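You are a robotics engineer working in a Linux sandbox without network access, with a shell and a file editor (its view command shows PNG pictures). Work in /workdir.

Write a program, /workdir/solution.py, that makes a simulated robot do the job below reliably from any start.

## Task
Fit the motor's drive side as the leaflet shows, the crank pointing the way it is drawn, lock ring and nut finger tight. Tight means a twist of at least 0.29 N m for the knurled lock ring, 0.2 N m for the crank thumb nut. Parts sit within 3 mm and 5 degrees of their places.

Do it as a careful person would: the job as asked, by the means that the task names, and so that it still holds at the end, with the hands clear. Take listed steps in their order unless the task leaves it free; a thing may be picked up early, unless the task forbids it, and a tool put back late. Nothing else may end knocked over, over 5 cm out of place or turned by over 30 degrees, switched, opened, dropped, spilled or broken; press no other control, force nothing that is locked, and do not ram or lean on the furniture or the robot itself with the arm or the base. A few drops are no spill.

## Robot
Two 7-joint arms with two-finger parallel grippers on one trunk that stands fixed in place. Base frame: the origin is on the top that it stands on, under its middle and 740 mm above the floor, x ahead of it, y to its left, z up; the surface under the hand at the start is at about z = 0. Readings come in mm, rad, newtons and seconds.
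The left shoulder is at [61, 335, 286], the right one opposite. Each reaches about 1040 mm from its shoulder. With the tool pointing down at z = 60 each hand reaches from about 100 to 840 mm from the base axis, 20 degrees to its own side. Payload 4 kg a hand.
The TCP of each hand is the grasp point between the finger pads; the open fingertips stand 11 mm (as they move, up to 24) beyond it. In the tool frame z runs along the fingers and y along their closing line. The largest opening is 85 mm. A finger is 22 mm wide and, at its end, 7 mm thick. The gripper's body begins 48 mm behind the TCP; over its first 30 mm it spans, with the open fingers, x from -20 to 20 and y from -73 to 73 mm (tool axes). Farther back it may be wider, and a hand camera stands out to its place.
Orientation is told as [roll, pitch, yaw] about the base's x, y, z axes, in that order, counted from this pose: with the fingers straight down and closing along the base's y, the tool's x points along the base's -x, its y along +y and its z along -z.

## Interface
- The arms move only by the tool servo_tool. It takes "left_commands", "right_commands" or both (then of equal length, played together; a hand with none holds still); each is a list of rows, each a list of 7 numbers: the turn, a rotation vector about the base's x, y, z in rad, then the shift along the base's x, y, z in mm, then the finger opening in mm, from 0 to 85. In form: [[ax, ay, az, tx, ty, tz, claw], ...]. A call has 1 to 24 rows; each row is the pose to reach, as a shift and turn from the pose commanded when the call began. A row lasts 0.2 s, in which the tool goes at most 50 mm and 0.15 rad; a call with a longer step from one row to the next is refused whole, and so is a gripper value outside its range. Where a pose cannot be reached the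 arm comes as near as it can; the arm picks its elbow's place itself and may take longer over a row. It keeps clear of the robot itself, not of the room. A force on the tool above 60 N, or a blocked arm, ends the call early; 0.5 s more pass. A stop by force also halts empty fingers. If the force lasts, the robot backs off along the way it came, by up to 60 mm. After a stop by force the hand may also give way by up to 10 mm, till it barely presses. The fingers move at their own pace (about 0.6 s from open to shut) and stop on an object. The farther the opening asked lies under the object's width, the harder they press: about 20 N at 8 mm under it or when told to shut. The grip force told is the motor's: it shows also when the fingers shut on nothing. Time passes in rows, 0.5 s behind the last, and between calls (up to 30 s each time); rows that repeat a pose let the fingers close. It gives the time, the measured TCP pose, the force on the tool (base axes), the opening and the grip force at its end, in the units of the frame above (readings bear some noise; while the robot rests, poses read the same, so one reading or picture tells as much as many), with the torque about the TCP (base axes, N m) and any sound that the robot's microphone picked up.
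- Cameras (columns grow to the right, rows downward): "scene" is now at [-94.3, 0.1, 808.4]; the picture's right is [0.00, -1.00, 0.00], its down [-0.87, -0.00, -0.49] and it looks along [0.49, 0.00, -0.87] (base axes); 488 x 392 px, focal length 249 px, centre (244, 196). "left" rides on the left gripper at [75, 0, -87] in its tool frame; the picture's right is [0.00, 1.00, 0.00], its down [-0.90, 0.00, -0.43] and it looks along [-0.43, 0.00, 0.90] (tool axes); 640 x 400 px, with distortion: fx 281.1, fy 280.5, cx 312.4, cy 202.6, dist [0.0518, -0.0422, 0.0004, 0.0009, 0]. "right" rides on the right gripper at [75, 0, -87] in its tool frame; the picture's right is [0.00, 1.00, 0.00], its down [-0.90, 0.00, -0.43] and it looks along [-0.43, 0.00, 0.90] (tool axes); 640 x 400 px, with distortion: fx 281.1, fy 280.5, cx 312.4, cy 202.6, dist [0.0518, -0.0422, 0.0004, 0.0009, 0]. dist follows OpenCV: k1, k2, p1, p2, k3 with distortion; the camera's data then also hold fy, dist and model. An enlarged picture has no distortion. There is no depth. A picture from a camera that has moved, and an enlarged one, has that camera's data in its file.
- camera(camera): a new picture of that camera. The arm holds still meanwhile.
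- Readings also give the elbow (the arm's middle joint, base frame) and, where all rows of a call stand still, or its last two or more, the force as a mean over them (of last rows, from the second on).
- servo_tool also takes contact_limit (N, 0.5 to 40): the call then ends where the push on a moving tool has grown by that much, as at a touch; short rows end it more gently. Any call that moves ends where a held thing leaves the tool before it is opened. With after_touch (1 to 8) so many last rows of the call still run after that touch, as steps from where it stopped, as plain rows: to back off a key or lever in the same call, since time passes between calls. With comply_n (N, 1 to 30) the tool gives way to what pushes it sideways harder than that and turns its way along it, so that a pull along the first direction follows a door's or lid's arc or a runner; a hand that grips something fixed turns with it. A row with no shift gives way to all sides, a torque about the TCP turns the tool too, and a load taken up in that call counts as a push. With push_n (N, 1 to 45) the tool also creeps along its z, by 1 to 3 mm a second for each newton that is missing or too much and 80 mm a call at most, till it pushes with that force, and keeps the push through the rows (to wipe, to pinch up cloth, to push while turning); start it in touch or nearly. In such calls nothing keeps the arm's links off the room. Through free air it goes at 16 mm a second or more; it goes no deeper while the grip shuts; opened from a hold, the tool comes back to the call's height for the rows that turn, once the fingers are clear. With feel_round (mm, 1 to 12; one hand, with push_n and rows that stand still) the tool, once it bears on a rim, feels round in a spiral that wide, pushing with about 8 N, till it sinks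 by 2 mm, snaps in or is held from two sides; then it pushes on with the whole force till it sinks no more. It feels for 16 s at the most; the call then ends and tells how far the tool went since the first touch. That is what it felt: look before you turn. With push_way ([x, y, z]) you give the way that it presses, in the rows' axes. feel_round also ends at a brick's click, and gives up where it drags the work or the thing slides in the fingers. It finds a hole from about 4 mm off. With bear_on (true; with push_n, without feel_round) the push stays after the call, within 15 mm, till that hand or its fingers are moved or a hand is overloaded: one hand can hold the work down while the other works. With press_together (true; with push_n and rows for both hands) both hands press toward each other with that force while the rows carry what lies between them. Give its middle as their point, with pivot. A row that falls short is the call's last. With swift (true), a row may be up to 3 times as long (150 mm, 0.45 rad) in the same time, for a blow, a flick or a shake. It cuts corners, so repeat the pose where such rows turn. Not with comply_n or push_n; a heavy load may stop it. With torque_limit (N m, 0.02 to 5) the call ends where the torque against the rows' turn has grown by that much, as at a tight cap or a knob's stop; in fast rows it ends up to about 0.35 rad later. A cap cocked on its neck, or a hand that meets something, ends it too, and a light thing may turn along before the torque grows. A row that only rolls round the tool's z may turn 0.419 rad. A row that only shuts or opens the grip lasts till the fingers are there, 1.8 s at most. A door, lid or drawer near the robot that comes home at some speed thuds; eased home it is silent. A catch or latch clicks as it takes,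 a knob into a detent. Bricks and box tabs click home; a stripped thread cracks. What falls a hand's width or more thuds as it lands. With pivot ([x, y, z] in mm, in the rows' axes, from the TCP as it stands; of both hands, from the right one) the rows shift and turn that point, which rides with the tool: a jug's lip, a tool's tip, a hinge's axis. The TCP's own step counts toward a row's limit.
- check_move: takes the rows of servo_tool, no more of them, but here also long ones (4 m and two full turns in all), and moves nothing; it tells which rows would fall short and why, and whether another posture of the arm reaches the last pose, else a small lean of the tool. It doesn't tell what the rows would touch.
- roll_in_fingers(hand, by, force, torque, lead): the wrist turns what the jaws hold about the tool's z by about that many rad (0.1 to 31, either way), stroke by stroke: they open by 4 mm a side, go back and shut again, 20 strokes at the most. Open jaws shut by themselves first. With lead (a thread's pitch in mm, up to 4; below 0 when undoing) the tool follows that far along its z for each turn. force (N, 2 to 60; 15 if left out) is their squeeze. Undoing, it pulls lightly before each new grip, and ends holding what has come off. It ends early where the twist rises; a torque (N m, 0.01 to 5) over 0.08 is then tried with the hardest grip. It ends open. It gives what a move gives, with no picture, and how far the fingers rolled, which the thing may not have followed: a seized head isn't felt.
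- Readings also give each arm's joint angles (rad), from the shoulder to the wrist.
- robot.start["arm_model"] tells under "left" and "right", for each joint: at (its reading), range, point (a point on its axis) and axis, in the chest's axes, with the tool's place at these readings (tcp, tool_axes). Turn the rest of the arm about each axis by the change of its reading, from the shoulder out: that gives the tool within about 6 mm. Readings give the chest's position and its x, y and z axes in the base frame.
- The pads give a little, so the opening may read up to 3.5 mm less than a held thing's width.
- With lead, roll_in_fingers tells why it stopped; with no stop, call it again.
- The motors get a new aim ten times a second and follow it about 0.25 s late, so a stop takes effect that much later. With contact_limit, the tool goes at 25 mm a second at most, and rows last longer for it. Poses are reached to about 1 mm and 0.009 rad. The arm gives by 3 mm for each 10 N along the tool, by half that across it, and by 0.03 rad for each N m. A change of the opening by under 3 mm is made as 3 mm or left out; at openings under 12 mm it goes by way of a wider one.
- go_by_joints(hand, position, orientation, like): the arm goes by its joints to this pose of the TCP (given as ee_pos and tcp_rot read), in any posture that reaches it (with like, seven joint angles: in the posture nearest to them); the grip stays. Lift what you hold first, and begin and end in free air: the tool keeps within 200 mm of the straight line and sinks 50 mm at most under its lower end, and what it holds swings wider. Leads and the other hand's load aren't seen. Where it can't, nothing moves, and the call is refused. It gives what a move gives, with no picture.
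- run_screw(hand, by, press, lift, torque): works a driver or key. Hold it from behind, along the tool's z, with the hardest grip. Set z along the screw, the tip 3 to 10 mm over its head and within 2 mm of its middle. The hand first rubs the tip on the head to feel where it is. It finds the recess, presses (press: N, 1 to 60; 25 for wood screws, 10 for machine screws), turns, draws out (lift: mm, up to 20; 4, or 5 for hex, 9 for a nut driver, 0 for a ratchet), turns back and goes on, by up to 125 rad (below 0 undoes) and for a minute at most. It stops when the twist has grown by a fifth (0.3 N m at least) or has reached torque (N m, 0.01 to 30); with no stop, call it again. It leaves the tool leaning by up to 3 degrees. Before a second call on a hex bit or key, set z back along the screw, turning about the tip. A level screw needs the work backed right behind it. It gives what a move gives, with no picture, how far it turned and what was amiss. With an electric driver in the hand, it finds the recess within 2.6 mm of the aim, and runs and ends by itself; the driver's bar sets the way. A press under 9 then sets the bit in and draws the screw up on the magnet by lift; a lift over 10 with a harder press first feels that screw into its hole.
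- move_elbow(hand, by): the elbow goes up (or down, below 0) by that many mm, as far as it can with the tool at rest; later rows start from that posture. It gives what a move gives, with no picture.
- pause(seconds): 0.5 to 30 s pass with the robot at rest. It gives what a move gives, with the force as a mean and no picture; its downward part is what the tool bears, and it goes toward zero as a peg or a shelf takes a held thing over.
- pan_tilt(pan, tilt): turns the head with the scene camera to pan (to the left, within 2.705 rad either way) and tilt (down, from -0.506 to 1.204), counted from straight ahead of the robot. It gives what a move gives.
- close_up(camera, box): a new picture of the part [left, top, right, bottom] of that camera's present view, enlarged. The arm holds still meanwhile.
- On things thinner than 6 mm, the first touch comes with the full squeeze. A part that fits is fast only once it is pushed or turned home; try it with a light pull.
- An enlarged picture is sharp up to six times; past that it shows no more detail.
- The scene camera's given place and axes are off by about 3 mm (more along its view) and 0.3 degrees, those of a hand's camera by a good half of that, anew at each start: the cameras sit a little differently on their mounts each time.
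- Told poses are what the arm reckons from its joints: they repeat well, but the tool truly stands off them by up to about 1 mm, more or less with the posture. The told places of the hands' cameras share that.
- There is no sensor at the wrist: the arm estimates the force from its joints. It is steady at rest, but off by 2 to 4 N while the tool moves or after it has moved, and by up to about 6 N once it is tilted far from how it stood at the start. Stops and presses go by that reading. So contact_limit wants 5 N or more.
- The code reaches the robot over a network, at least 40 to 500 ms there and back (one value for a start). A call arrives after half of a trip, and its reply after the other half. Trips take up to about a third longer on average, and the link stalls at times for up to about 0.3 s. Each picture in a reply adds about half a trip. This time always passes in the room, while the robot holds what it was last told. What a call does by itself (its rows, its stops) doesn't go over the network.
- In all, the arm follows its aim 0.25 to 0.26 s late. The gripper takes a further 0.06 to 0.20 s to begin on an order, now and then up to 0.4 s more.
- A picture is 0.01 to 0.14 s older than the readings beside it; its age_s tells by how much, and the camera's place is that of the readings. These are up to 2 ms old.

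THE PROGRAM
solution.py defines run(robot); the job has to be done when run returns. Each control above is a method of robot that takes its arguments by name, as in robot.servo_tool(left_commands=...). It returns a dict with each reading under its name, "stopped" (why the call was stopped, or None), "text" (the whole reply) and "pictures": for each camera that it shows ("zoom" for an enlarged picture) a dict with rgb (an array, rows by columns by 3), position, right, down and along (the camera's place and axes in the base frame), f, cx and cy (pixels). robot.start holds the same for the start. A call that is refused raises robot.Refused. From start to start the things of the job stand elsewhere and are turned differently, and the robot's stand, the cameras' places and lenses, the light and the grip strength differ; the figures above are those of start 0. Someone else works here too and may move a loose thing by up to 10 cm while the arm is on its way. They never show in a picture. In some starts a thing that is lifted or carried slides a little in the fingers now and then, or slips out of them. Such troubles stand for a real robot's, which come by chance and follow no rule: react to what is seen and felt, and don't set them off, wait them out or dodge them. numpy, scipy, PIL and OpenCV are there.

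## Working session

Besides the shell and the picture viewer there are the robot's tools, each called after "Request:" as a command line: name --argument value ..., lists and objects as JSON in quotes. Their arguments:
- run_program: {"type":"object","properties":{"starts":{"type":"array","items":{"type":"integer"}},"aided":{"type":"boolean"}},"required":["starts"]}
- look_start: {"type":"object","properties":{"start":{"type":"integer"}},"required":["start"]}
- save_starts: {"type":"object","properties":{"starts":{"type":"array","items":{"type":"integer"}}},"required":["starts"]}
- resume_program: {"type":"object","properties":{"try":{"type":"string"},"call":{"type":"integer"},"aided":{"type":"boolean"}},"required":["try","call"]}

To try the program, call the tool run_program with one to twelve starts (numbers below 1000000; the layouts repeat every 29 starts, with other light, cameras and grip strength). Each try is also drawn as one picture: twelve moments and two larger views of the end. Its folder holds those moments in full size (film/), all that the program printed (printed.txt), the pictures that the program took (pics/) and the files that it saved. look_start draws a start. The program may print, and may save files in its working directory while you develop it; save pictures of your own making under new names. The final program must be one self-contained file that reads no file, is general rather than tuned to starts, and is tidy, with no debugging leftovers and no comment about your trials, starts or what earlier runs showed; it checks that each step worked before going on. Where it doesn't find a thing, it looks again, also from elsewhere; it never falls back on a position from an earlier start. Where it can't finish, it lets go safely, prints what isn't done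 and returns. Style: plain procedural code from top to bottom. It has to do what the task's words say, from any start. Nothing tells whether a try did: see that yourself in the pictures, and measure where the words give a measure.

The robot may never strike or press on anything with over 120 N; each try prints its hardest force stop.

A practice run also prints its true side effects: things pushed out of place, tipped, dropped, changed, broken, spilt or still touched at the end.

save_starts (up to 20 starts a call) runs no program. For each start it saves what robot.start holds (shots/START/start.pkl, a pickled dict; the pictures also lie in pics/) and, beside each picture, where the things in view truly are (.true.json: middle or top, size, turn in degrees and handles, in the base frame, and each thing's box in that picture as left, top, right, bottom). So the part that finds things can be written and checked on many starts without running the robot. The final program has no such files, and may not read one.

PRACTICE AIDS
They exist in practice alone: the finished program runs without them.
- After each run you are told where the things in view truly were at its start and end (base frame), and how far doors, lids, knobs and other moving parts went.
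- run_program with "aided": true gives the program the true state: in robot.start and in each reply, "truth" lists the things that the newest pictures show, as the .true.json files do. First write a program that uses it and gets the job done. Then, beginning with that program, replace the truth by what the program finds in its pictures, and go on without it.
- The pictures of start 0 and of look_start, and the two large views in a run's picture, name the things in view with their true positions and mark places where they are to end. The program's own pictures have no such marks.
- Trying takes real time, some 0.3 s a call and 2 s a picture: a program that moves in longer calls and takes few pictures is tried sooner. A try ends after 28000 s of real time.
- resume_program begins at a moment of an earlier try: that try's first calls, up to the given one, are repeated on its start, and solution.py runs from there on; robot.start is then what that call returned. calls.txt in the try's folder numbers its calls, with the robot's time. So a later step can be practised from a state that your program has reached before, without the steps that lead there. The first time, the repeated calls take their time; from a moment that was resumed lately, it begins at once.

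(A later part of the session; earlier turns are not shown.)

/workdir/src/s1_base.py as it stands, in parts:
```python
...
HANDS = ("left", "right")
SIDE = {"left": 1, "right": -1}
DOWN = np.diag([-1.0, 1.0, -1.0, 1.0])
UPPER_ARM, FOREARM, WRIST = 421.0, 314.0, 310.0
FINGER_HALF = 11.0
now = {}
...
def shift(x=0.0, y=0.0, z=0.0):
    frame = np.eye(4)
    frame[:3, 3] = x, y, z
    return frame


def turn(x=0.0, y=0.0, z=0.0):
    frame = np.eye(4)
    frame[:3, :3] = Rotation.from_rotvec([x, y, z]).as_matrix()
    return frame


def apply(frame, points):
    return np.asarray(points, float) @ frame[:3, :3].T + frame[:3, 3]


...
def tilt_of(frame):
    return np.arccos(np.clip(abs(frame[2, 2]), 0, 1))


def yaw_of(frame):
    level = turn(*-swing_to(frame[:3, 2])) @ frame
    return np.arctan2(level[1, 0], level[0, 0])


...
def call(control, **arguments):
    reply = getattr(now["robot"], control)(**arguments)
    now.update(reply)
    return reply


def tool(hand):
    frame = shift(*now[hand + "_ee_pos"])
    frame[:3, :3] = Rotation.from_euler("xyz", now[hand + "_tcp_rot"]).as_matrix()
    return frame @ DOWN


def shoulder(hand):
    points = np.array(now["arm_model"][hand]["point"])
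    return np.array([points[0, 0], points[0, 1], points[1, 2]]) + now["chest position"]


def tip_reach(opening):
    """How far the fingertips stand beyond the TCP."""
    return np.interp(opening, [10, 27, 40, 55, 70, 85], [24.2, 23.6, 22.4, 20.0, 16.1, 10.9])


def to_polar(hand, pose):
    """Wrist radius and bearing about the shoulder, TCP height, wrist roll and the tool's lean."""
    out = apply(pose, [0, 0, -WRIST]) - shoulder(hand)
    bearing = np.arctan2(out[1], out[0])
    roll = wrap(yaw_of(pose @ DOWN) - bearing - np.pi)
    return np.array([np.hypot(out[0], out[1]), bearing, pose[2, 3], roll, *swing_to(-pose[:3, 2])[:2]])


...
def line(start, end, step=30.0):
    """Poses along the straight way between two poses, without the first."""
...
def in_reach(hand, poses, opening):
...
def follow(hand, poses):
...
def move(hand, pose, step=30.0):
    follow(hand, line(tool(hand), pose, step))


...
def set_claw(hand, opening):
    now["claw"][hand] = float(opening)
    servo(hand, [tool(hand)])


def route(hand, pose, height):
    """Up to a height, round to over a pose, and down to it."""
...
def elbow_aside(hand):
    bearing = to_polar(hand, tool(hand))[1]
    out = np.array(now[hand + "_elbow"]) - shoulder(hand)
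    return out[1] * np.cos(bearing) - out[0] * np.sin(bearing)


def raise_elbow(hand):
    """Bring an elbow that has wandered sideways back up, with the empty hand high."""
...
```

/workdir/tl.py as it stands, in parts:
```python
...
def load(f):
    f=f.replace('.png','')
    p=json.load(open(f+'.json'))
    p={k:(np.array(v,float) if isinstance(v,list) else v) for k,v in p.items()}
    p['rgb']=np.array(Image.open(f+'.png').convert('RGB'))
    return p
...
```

```bash
cd /workdir/src && cat > s2_pic.py <<'EOF'

# ---------------------------------------------------------------- pictures

def project(picture, points):
    """Pixel columns and rows of points; whole numbers are the pixels' middles."""
    rays = np.asarray(points, float) - picture["position"]
    depth = np.maximum(rays @ picture["along"], 1.0)
    x, y = rays @ picture["right"] / depth, rays @ picture["down"] / depth
    if picture.get("dist") is not None:
        square = np.minimum(x * x + y * y, 2.0)
        bulge = 1 + picture["dist"][0] * square + picture["dist"][1] * square ** 2
        x, y = x * bulge, y * bulge
    return np.stack([picture["cx"] + picture["f"] * x, picture["cy"] + picture.get("fy", picture["f"]) * y], -1) - 0.5


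def lens_of(camera):
    """Where a camera is and how it sees, without taking a picture."""
    lens = dict(now["lenses"][camera])
    if camera in HANDS:
        ride = tool(camera) @ np.linalg.inv(now["start tools"][camera])
        lens["position"] = apply(ride, lens["position"])
        for axis in ("right", "down", "along"):
            lens[axis] = ride[:3, :3] @ lens[axis]
    return lens


def look(camera, points):
    """An enlarged picture that takes in these points, as far as the camera sees them."""
    lens = lens_of(camera)
    size = np.array(lens["rgb"].shape[1::-1], float)
    pixels = np.clip(project(lens, points), 0, size)
    low, high = pixels.min(0), pixels.max(0)
    half = size / 2 * np.clip(((high - low) / size).max(), 1 / 6, 1)
    middle = np.clip((low + high) / 2, half, size - half)
    box = [int(round(edge)) for edge in (*(middle - half), *(middle + half))]
    return call("close_up", camera=camera, box=box)["pictures"]["zoom"]


def drum(middle, radius, low, high):
    """Points round an upright drum."""
    angles = np.arange(12) * np.pi / 6
    return np.array([[middle[0] + radius * np.cos(a), middle[1] + radius * np.sin(a), z]
                     for a in angles for z in (low, high)])

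EOF
cat > s4_plan.py <<'EOF'

# ---------------------------------------------------------------- choosing a grip

def hand_points(opening):
    """Points on the outside of the fingers, the gripper's body, the camera and the wrist, in the tool frame."""
    tip, gap = tip_reach(opening), opening / 2
    points = [(x, side * y, z) for side in (-1, 1) for x in (-FINGER_HALF, 0, FINGER_HALF)
              for y, z in ((gap, tip), (gap + 7, tip), (gap + 9, tip - 22), (gap + 22, tip - 42))]
    points += [(x, y, z) for x in (-20, 20) for y in (-73, -36, 0, 36, 73) for z in (-48, -78)]
    points += [(x, y, z) for x, z in ((55, -78), (95, -95), (105, -120), (85, -170)) for y in (-24, 24)]
    points += [(45 * np.cos(a), 45 * np.sin(a), z) for a in np.arange(8) * np.pi / 4 for z in (-95, -150, -230, -310)]
    return np.array(points)


def block(frame, half_x, half_y, radius, top):
    """An upright obstacle: a rectangle with a rounded margin, up to a height."""
    return frame[0, 3], frame[1, 3], yaw_of(frame), half_x, half_y, radius, top


def fixed_blocks():
    spindle = now["spindle"]
    blocks = [block(spindle @ shift(0, 30), 70, 95, 0, 30), block(spindle @ shift(0, 35), 0, 35, 64, PLATE_TOP),
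              block(spindle, 0, 0, 85 if now["fitted"][2:] else 27, 166), block(spindle, 0, 0, 18, STUD_TOP),
              block(spindle @ shift(220, 295), 85, 230, 0, 270), block(shift(-30, 0), 50, 10, 35, 900)]
    return blocks + [block(shift(*shoulder(hand)), 0, 0, 55, 350) for hand in HANDS]


def part_block(name, pose):
    part = PARTS[name]
    half = part.get("length", 0) / 2
    top = apply(pose, [[0, 0, part["height"]], [2 * half, 0, part["height"]]])[:, 2].max()
    return block(pose @ shift(half, 0, part["height"] / 2), half, 0, part["radius"], top + part["radius"] * tilt_of(pose))


def blocks_but(name):
    return fixed_blocks() + [part_block(other, pose) for other, pose in now["places"].items() if other != name]


def distances(points, blocks):
    """From each point to each obstacle: beside it, and above it."""
    x, y, yaw, half_x, half_y, radius, top = np.array(blocks).T
    dx, dy = points[..., 0, None] - x, points[..., 1, None] - y
    along = np.abs(dx * np.cos(yaw) + dy * np.sin(yaw)) - half_x
    across = np.abs(dy * np.cos(yaw) - dx * np.sin(yaw)) - half_y
    beside = np.hypot(np.maximum(along, 0), np.maximum(across, 0)) + np.minimum(np.maximum(along, across), 0)
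    return beside - radius, points[..., 2, None] - top


def clearance(points, blocks):
    return np.maximum(*distances(points, blocks)).min()


def board_block():
    return block(now["spindle"] @ shift(-30, 25), 135, 360, 0, BOARD_TOP)


def ground(points):
    """The height of the bench or the board under points, with a margin round the board."""
    return np.where(distances(points, [board_block()])[0][..., 0] < 2.0, BOARD_TOP, 0.0)


def grip_spots(name):
    """Frames on a part's underside at which the fingers can take it, and whether that grip serves for fitting."""
    if name == "crank":
        return [(shift(along) @ turn(z=yaw), along < 60 and yaw == 0) for along in (50, 75, 100) for yaw in (0, np.pi)]
    if name in SPOKED:
        return [(turn(z=yaw), True) for yaw in np.arange(6) * np.pi / 3]
    offsets = (-WALL_GRIP, WALL_GRIP) if name == "seal" else (0,)
    return [(turn(z=yaw) @ shift(y=offset), True) for yaw in np.arange(24) * np.pi / 12 for offset in offsets]


def grip_pose(name, pose, spot, lean):
    """The tool's pose for a grip that leans about the closing line, as deep as the ground allows."""
    part = PARTS[name]
    rise = part["grip top"] - part["tips"] - 1
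    slope = max(abs(np.tan(lean)), 1e-6)
    far_side = min(rise / slope, 2 * FINGER_HALF / np.cos(lean) - rise * slope)
    aside = np.sign(lean) * (FINGER_HALF * np.cos(lean) - (far_side - rise * slope) / 2)
    grip = (pose @ spot @ shift(-aside, 0, part["tips"] + FINGER_HALF * abs(np.sin(lean))) @ turn(y=lean) @ DOWN
            @ shift(z=-tip_reach(part["width"])))
    tips = apply(grip, np.vstack([hand_points(part["width"])[:24], hand_points(part["opening"])[:24]]))
    sunk = max(0.0, (ground(tips) + 0.8 - tips[:, 2]).max())
    return shift(z=sunk) @ grip, sunk


def strain(hand, pose):
    """A cost for how near a pose lies to the ends of the arm's reach; infinite beyond them."""
    span = np.linalg.norm(apply(pose, [0, 0, -WRIST]) - shoulder(hand))
    _, bearing, _, roll = to_polar(hand, pose)[:4]
    if not 250 < span < 720 or abs(roll) > 2.8 or abs(bearing) > 2.4:
        return np.inf
    return max(0, 285 - span) / 2 + max(0, span - 450) / 20 + 25 * max(0, abs(roll) - 1.9) + abs(roll)


def grip_choices(name, pose):
    """Ways to take a part, best first: (cost, hand, tool pose, whether it can be fitted from that grip)."""
    part = PARTS[name]
    blocks = blocks_but(name)
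    outline = hand_points(part["opening"])
    outline = np.vstack([outline - [0, 0, back] for back in (0, 25, 60, LOOK_BACK)])
    choices = []
    for spot, serves in grip_spots(name):
        for lean in np.radians([0, -12, 12, -24, 24, -36, 36, -46, 46]):
            grip, sunk = grip_pose(name, pose, spot, lean)
            room = clearance(apply(grip, outline), blocks)
            if room < 1 or tilt_of(grip) > 0.85 or sunk > part["grip top"] - part["tips"] - 3:
                continue
            direct = serves and lean == 0 and sunk < 1.5 and (tilt_of(pose) < 0.06 or name in SPOKED or name == "crank")
            cost = (0 if direct else 60) + 25 * abs(lean) + 25 * tilt_of(grip) + 8 * sunk + 12 * max(0, 9 - room)
            cost += 0.3 * max(0, 40 - room) + 30 * abs(grip[2, 1])
            for hand in HANDS:
                total = cost + max(strain(hand, grip), strain(hand, grip @ shift(z=-LOOK_BACK)))
                if total < np.inf:
                    choices.append((total, hand, grip, direct))
    return sorted(choices, key=lambda choice: choice[0])


def safe_height(hand, pose, hang=25.0, width=110.0):
    """How high the TCP has to travel so that hand and load pass over everything on the way."""
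    way = np.array([step[:3, 3] for step in [tool(hand)] + route(hand, pose, 0)])
    blocks = [each for each in blocks_but(None) if each[6] < 300]
    near = distances(way, blocks)[0].min(0) < width
    return max([BOARD_TOP] + [each[6] for each, close in zip(blocks, near) if close]) + hang + 25


def park_pose(hand):
    return shift(300, now["spindle"][1, 3] + SIDE[hand] * 340, 380) @ turn(z=SIDE[hand] * np.pi / 2) @ DOWN


def park(hand):
    if np.linalg.norm(tool(hand)[:3, 3] - park_pose(hand)[:3, 3]) > 15:
        follow(hand, route(hand, park_pose(hand), 0))
        raise_elbow(hand)

EOF
cat > s0_parts.py <<'EOF'
BOARD_TOP, PLATE_TOP, STUD_TOP = 9.0, 127.0, 216.0
WALL_GRIP, LOOK_BACK = 22.3, 120.0
SPOKED = ("chainring", "guard")
PARTS = {
    "seal": {"radius": 26.0, "bore": 21.25, "height": 9.0, "width": 7.2, "opening": 19.0, "tips": 0.8, "grip top": 9.0},
    "spacer": {"radius": 26.0, "bore": 21.25, "height": 9.0, "width": 52.0, "opening": 64.0, "tips": 0.8, "grip top": 9.0},
    "chainring": {"radius": 75.0, "height": 23.0, "width": 55.9, "opening": 64.0, "tips": 14.5, "grip top": 23.0},
    "guard": {"radius": 82.0, "height": 22.0, "width": 55.9, "opening": 64.0, "tips": 14.5, "grip top": 22.0},
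    "lock ring": {"radius": 23.5, "bore": 16.25, "height": 11.0, "width": 46.4, "opening": 59.0, "tips": 1.5, "grip top": 11.0},
    "bush": {"radius": 14.0, "bore": 9.3, "height": 9.0, "width": 28.0, "opening": 41.0, "tips": 0.8, "grip top": 9.0},
    "crank": {"radius": 17.5, "length": 152.0, "height": 18.0, "width": 22.0, "opening": 40.0, "tips": 1.0, "grip top": 16.0},
    "nut": {"radius": 13.5, "bore": 4.2, "height": 14.0, "width": 27.0, "opening": 40.0, "tips": 2.0, "grip top": 14.0},
}
EOF
cat > ../t2.py <<'EOF'
TRUE={'seal':'dust seal','spacer':'chainring spacer','chainring':'dished chainring','guard':'chain guard','lock ring':'knurled lock ring','bush':'spindle bush','crank':'short crank','nut':'crank thumb nut'}
def true_pose(o,name):
    P=shift(*o['centre'])@turn(z=np.radians(o['yaw']))@shift(-74 if name=='crank' else 0,0,-PARTS[name]['height']/2)
    return P
def run(robot):
    import time,pickle
    now.update(robot.start,robot=robot,claw={h:85. for h in HANDS},fitted=[])
    now['lenses']=dict(robot.start['pictures']); now['start tools']={h:tool(h) for h in HANDS}
    T={o['name']:o for o in robot.start['truth']}
    sp=np.array(T['cradled motor']['centre'])+[0,-30,0]
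    now['spindle']=shift(sp[0],sp[1],0)
    data=[]
    def shot(tag,cam,pts,**kw):
        p=look(cam,pts); T.update({o['name']:o for o in now['truth']})
        data.append(dict(tag=tag,cam=cam,pic=p,tool=tool(cam) if cam in HANDS else None,**kw))
    shot('motor0','scene',drum(sp,150,0,220))
    for h in HANDS: raise_elbow(h); park(h)
    for s in(-1,1): shot('survey','scene',drum([300,sp[1]+s*240],250,0,20))
    shot('motor','scene',drum(sp,70,127,220))
    for h in HANDS:
        p=robot.camera(camera=h); T.update({o['name']:o for o in p['truth']}); data.append(dict(tag='park',cam=h,pic=p['pictures'][h],tool=tool(h)))
    now['places']={n:true_pose(T[TRUE[n]],n) for n in PARTS if TRUE[n] in T}
    print('missing',[n for n in PARTS if n not in now['places']])
    last=None
    for n in ['seal','crank','chainring','SL','nut','spacer','lock ring','bush','guard','SR']:
      try:
        if n in('SL','SR'):
            h='left' if n=='SL' else 'right'
            if last and last!=h: park(last)
            last=h; set_claw(h,85)
            for k,(dx,z) in enumerate(((0,265),(45,265))):
                P=shift(sp[0],sp[1],z)@turn(z=SIDE[h]*np.pi/2)@DOWN@shift(-dx)
                follow(h,route(h,P,280 if k==0 else 0)+[P]); shot('spindle',h,drum(sp,30,127,220))
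            if n=='SR': shot('leaflet','scene',np.array(T['motor leaflet']['centre'])+np.array([[-96,-210,-133],[-96,210,-133],[96,210,133],[96,-210,133]]))
            continue
        if n not in now['places']: continue
        pose=now['places'][n]; t0=time.time(); ch=grip_choices(n,pose); t1=time.time()-t0
        for k,(cost,h,G,direct) in enumerate(ch[:25]):
            if last and last!=h: park(last)
            last=h
            P=G@shift(z=-LOOK_BACK); way=route(h,P,safe_height(h,P))
            if in_reach(h,way+line(P,G),PARTS[n]['opening']): break
        else: print(n,'NO GRIP',len(ch)); continue
        print(n,np.round(pose[:3,3]),'tilt',T[TRUE[n]]['tilt'],'n',len(ch),'k',k,'cost',round(cost),h,direct,'lean',round(np.degrees(tilt_of(G))),'roll',round(to_polar(h,G)[3],2),'t',round(t1,2))
        now['claw'][h]=PARTS[n]['opening']
        follow(h,way+[P])
        def pts(m):
            if n=='crank': return np.vstack([drum(apply(pose,[x,0,0]),17+m,pose[2,3],pose[2,3]+18) for x in(0,152)])
            return drum(pose[:3,3],PARTS[n]['radius']+m,pose[2,3],pose[2,3]+PARTS[n]['height'])
        shot('far',h,pts(25),name=n,grip=G)
        P=G@shift(z=-45); follow(h,line(tool(h),P)+[P]); shot('near',h,pts(8),name=n,grip=G)
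        move(h,G@shift(z=-LOOK_BACK))
        if abs(elbow_aside(h))>100: print('  elbow',elbow_aside(h)); raise_elbow(h)
      except Trouble as e: print(n,'TROUBLE',e)
    pickle.dump(dict(data=data,truth=T,start=robot.start),open('data.pkl','wb'))
EOF
cd .. && cat src/s1_base.py src/s0_parts.py src/s2_pic.py src/s4_plan.py t2.py > solution.py
```

```text
(no output)
```

Request:
run_program --starts '[0,13,3]' --aided true

```text
start 0: the program ran to its end; ended at 135 s after 83 calls; force stops 0; side effects: none; picture: runs/018_start0/film.png
truly, at the start (base frame, mm): dust seal middle [134.0, 231.0, 5.0], turned -19.0 degrees; chainring spacer middle [285.0, -140.0, 14.0], turned -90.0 degrees; dished chainring middle [400.0, 279.0, 21.0], turned 87.0 degrees; chain guard middle [361.0, -331.0, 20.0], turned 120.0 degrees; spindle bush middle [165.0, -300.0, 5.0], turned 49.0 degrees; short crank middle [275.0, 151.0, 18.0], turned -90.0 degrees; knurled lock ring middle [127.0, -134.0, 6.0], turned -114.0 degrees; crank thumb nut middle [251.0, -9.0, 16.0], turned -114.0 degrees; cradled motor middle [405.0, -5.0, 113.0], turned -90.0 degrees; drive kit board middle [375.0, -10.0, 5.0], turned -90.0 degrees; motor leaflet middle [625.0, 256.0, 133.0], turned -90.0 degrees
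truly, at the end (base frame, mm): dust seal middle [134.0, 231.0, 5.0], turned -19.0 degrees; chainring spacer middle [285.0, -140.0, 14.0], turned -90.0 degrees; dished chainring middle [400.0, 279.0, 21.0], turned 87.0 degrees; chain guard middle [361.0, -331.0, 20.0], turned 120.0 degrees; spindle bush middle [165.0, -300.0, 5.0], turned 49.0 degrees; short crank middle [275.0, 151.0, 18.0], turned -90.0 degrees; knurled lock ring middle [127.0, -134.0, 6.0], turned -114.0 degrees; crank thumb nut middle [251.0, -9.0, 16.0], turned -114.0 degrees; cradled motor middle [405.0, -5.0, 113.0], turned -90.0 degrees; drive kit board middle [375.0, -10.0, 5.0], turned -90.0 degrees; motor leaflet middle [625.0, 256.0, 133.0], turned -90.0 degrees
missing []
seal [134. 231.   0.] tilt 0 n 196 k 0 cost 11 right True lean 0 roll -1.78 t 0.16
crank [275. 225.   9.] tilt 0 n 46 k 0 cost 7 right True lean 0 roll 0.4 t 0.02
chainring [400. 279.  10.] tilt 0 n 44 k 0 cost 1 left True lean 0 roll -0.43 t 0.02
nut [251.  -9.   9.] tilt 0 n 198 k 0 cost 3 left True lean 0 roll -1.46 t 0.08
  elbow 102.78483926379499
spacer [ 285. -140.   10.] tilt 0 n 197 k 0 cost 4 right True lean 0 roll 0.87 t 0.09
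lock ring [ 127. -134.    0.] tilt 0 n 168 k 0 cost 2 left True lean 0 roll -0.04 t 0.09
bush [ 165. -300.    0.] tilt 0 n 64 k 6 cost 83 left False lean 12 roll 1.9 t 0.07
guard [ 361. -331.    9.] tilt 0 n 57 k 0 cost 0 right True lean 0 roll 0.0 t 0.02

start 13: the program ran to its end; ended at 113 s after 105 calls; force stops 0; side effects: none; picture: runs/018_start13/film.png
truly, at the start (base frame, mm): dust seal middle [229.0, 338.0, 10.0], turned 92.0 degrees; chainring spacer middle [251.0, -140.0, 14.0], turned -113.0 degrees; dished chainring middle [431.0, 303.0, 21.0], turned 90.0 degrees; chain guard middle [432.0, -257.0, 20.0], turned -90.0 degrees; spindle bush middle [237.0, -338.0, 12.0], turned -88.0 degrees; short crank middle [226.0, 177.0, 17.0], turned -146.0 degrees; knurled lock ring middle [232.0, -223.0, 12.0], turned -91.0 degrees; crank thumb nut middle [233.0, -47.0, 12.0], turned -135.0 degrees; cradled motor middle [405.0, -5.0, 113.0], turned -90.0 degrees; motor leaflet middle [625.0, 260.0, 133.0], turned -90.0 degrees; drive kit board middle [375.0, -10.0, 5.0], turned -90.0 degrees
truly, at the end (base frame, mm): dust seal middle [205.0, 402.0, 5.0], turned 88.0 degrees; chainring spacer middle [251.0, -140.0, 14.0], turned -113.0 degrees; dished chainring middle [431.0, 303.0, 21.0], turned 90.0 degrees; chain guard middle [432.0, -257.0, 20.0], turned -90.0 degrees; spindle bush middle [237.0, -338.0, 12.0], turned -88.0 degrees; short crank middle [226.0, 176.0, 17.0], turned -146.0 degrees; knurled lock ring middle [232.0, -223.0, 12.0], turned -91.0 degrees; crank thumb nut middle [233.0, -47.0, 12.0], turned -135.0 degrees; cradled motor middle [405.0, -5.0, 113.0], turned -90.0 degrees; drive kit board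 middle [375.0, -10.0, 5.0], turned -90.0 degrees; motor leaflet middle [625.0, 260.0, 133.0], turned -90.0 degrees
missing []
seal [229. 338.   6.] tilt 13 n 227 k 10 cost 81 left False lean 24 roll 0.07 t 0.18
crank [287. 218.   8.] tilt 6 n 47 k 0 cost 14 right True lean 0 roll -0.63 t 0.02
chainring [431. 303.  10.] tilt 0 n 46 k 0 cost 3 left True lean 0 roll -1.5 t 0.02
nut [233. -47.   5.] tilt 45 n 215 k 0 cost 74 right False lean 12 roll -1.21 t 0.09
  elbow 223.3724053996828
spacer [ 251. -140.   10.] tilt 0 n 234 k 0 cost 5 left True lean 0 roll -0.53 t 0.09
  elbow 101.6250610606516
lock ring [ 232. -223.    6.] tilt 17 n 174 k 0 cost 82 left False lean 0 roll -0.32 t 0.09
bush [ 237. -338.    8.] tilt 37 n 124 k 13 cost 92 left False lean 12 roll -0.25 t 0.09
guard [ 432. -257.    9.] tilt 0 n 61 k 0 cost 0 right True lean 0 roll 0.33 t 0.02

start 3: the program ran to its end; ended at 127 s after 104 calls; force stops 0; side effects: none; picture: runs/018_start3/film.png
truly, at the start (base frame, mm): dust seal middle [207.0, 568.0, 5.0], turned -169.0 degrees; chainring spacer middle [286.0, 146.0, 14.0], turned 134.0 degrees; dished chainring middle [415.0, 425.0, 21.0], turned -78.0 degrees; chain guard middle [430.0, -119.0, 20.0], turned 145.0 degrees; short crank middle [275.0, 351.0, 18.0], turned -90.0 degrees; knurled lock ring middle [152.0, 110.0, 6.0], turned 27.0 degrees; crank thumb nut middle [220.0, 326.0, 7.0], turned -13.0 degrees; cradled motor middle [405.0, 194.0, 113.0], turned -90.0 degrees; drive kit board middle [375.0, 190.0, 5.0], turned -90.0 degrees; motor leaflet middle [632.0, 445.0, 133.0], turned -91.0 degrees
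truly, at the end (base frame, mm): dust seal middle [207.0, 568.0, 5.0], turned -169.0 degrees; chainring spacer middle [286.0, 146.0, 14.0], turned 134.0 degrees; dished chainring middle [415.0, 425.0, 21.0], turned -78.0 degrees; chain guard middle [430.0, -119.0, 20.0], turned 145.0 degrees; short crank middle [275.0, 351.0, 18.0], turned -90.0 degrees; knurled lock ring middle [152.0, 110.0, 6.0], turned 27.0 degrees; crank thumb nut middle [220.0, 326.0, 7.0], turned -13.0 degrees; cradled motor middle [405.0, 194.0, 113.0], turned -90.0 degrees; drive kit board middle [375.0, 190.0, 5.0], turned -90.0 degrees; motor leaflet middle [632.0, 445.0, 133.0], turned -91.0 degrees
missing []
seal [207. 568.   0.] tilt 0 n 265 k 0 cost 0 left True lean 0 roll -0.12 t 0.18
crank [275. 425.   9.] tilt 0 n 31 k 1 cost 85 right False lean 12 roll 0.32 t 0.02
chainring [415. 425.  10.] tilt 0 n 33 k 1 cost 3 left True lean 0 roll 0.47 t 0.02
nut [220. 326.   0.] tilt 0 n 97 k 0 cost 18 right True lean 0 roll -1.3 t 0.08
spacer [286. 146.  10.] tilt 0 n 83 k 0 cost 10 left True lean 0 roll -1.69 t 0.07
lock ring [152. 110.   0.] tilt 0 n 188 k 0 cost 2 right True lean 0 roll -0.11 t 0.09
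bush [ 143. -164.    1.] tilt 0 n 169 k 21 cost 71 left False lean 12 roll 0.05 t 0.09
guard [ 430. -119.    9.] tilt 0 n 77 k 0 cost 1 right True lean 0 roll -0.08 t 0.03
```

```bash
cd /workdir; ls runs | tail -3; ls runs/$(ls runs | tail -1)
```

```text
018_start0
018_start13
018_start3
calls.txt
data.pkl
film
film.png
pics
printed.txt
solution.py
```

```bash
cd /workdir && cat > dv.py <<'EOF'
import sys,pickle,glob,numpy as np,cv2
from PIL import Image,ImageDraw
def sheet(ims,cols,out,w=None,labels=None):
    ims=[Image.fromarray(i) for i in ims]
    if w: ims=[i.resize((w,int(i.height*w/i.width)),Image.LANCZOS) for i in ims]
    W=max(i.width for i in ims);H=max(i.height for i in ims);rows=(len(ims)+cols-1)//cols
    S=Image.new('RGB',(W*cols,H*rows))
    for k,i in enumerate(ims):
        if labels: ImageDraw.Draw(i).text((3,3),str(labels[k]),fill=(255,255,0))
        S.paste(i,(k%cols*W,k//cols*H))
    S.save(out)
def sets(pat='runs/*/data.pkl'):
    for f in sorted(glob.glob(pat)):
        d=pickle.load(open(f,'rb')); d['id']=int(f.split('start')[1].split('/')[0]); yield d
if __name__=='__main__':
    d=pickle.load(open(sys.argv[1]+'/data.pkl','rb'))
    sheet([e['pic']['rgb'] for e in d['data']],6,'pics/a.png',330,[e['tag']+' '+e.get('name','') for e in d['data']])
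EOF
python3 dv.py runs/018_start13
```

```text
(no output)
```

View /workdir/pics/a.png

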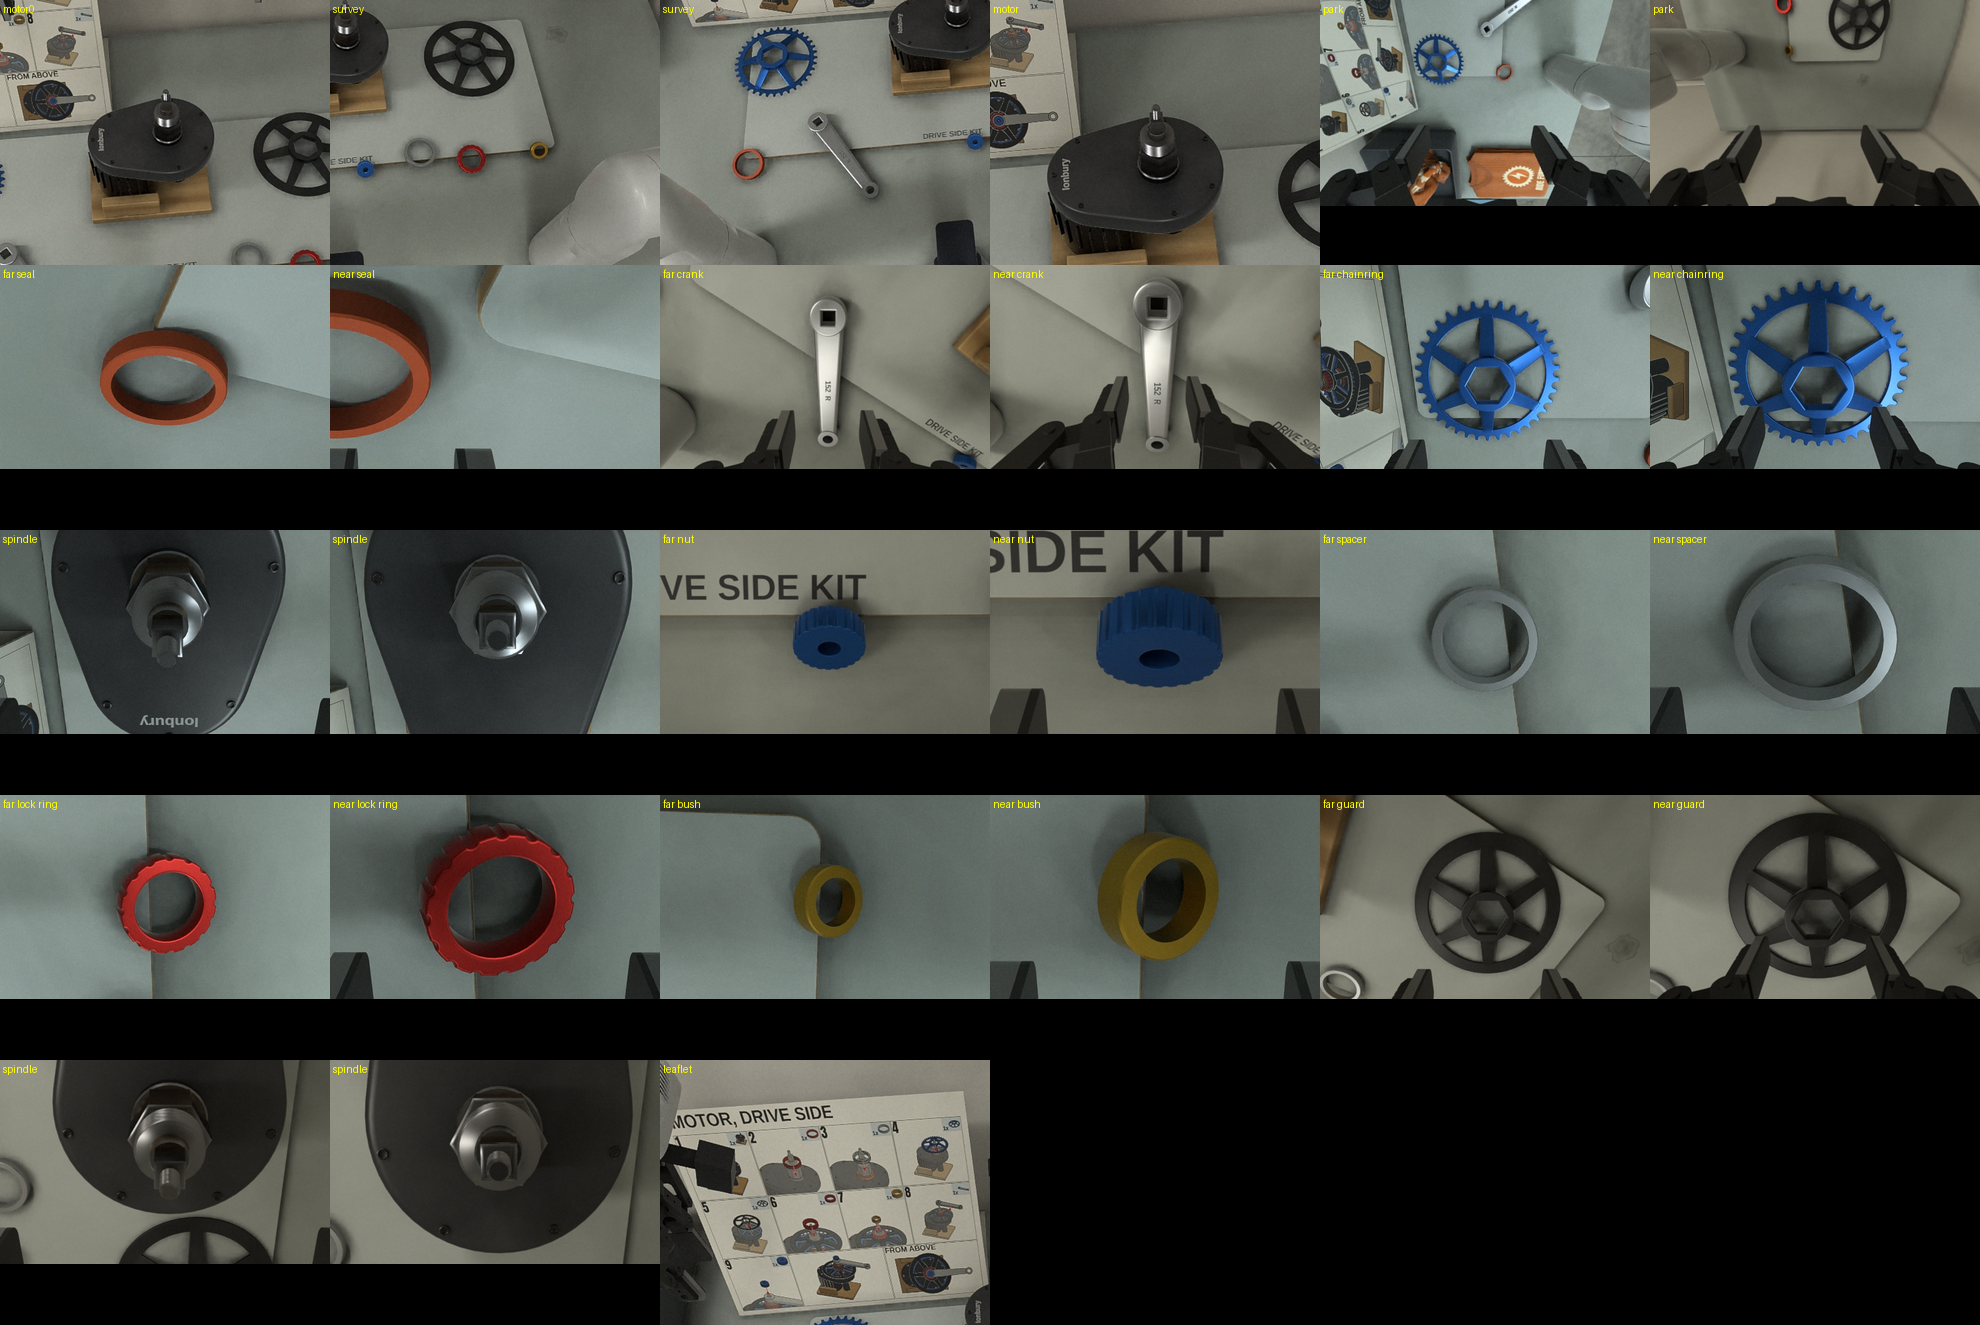

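```bash
cd /workdir && sed -i "s/data.append(dict(tag=tag,cam=cam,pic=p,/data.append(dict(tag=tag,cam=cam,pic=p,truth=dict(T),/" t2.py && cat src/s1_base.py src/s0_parts.py src/s2_pic.py src/s4_plan.py t2.py > solution.py
```

```text
(no output)
```

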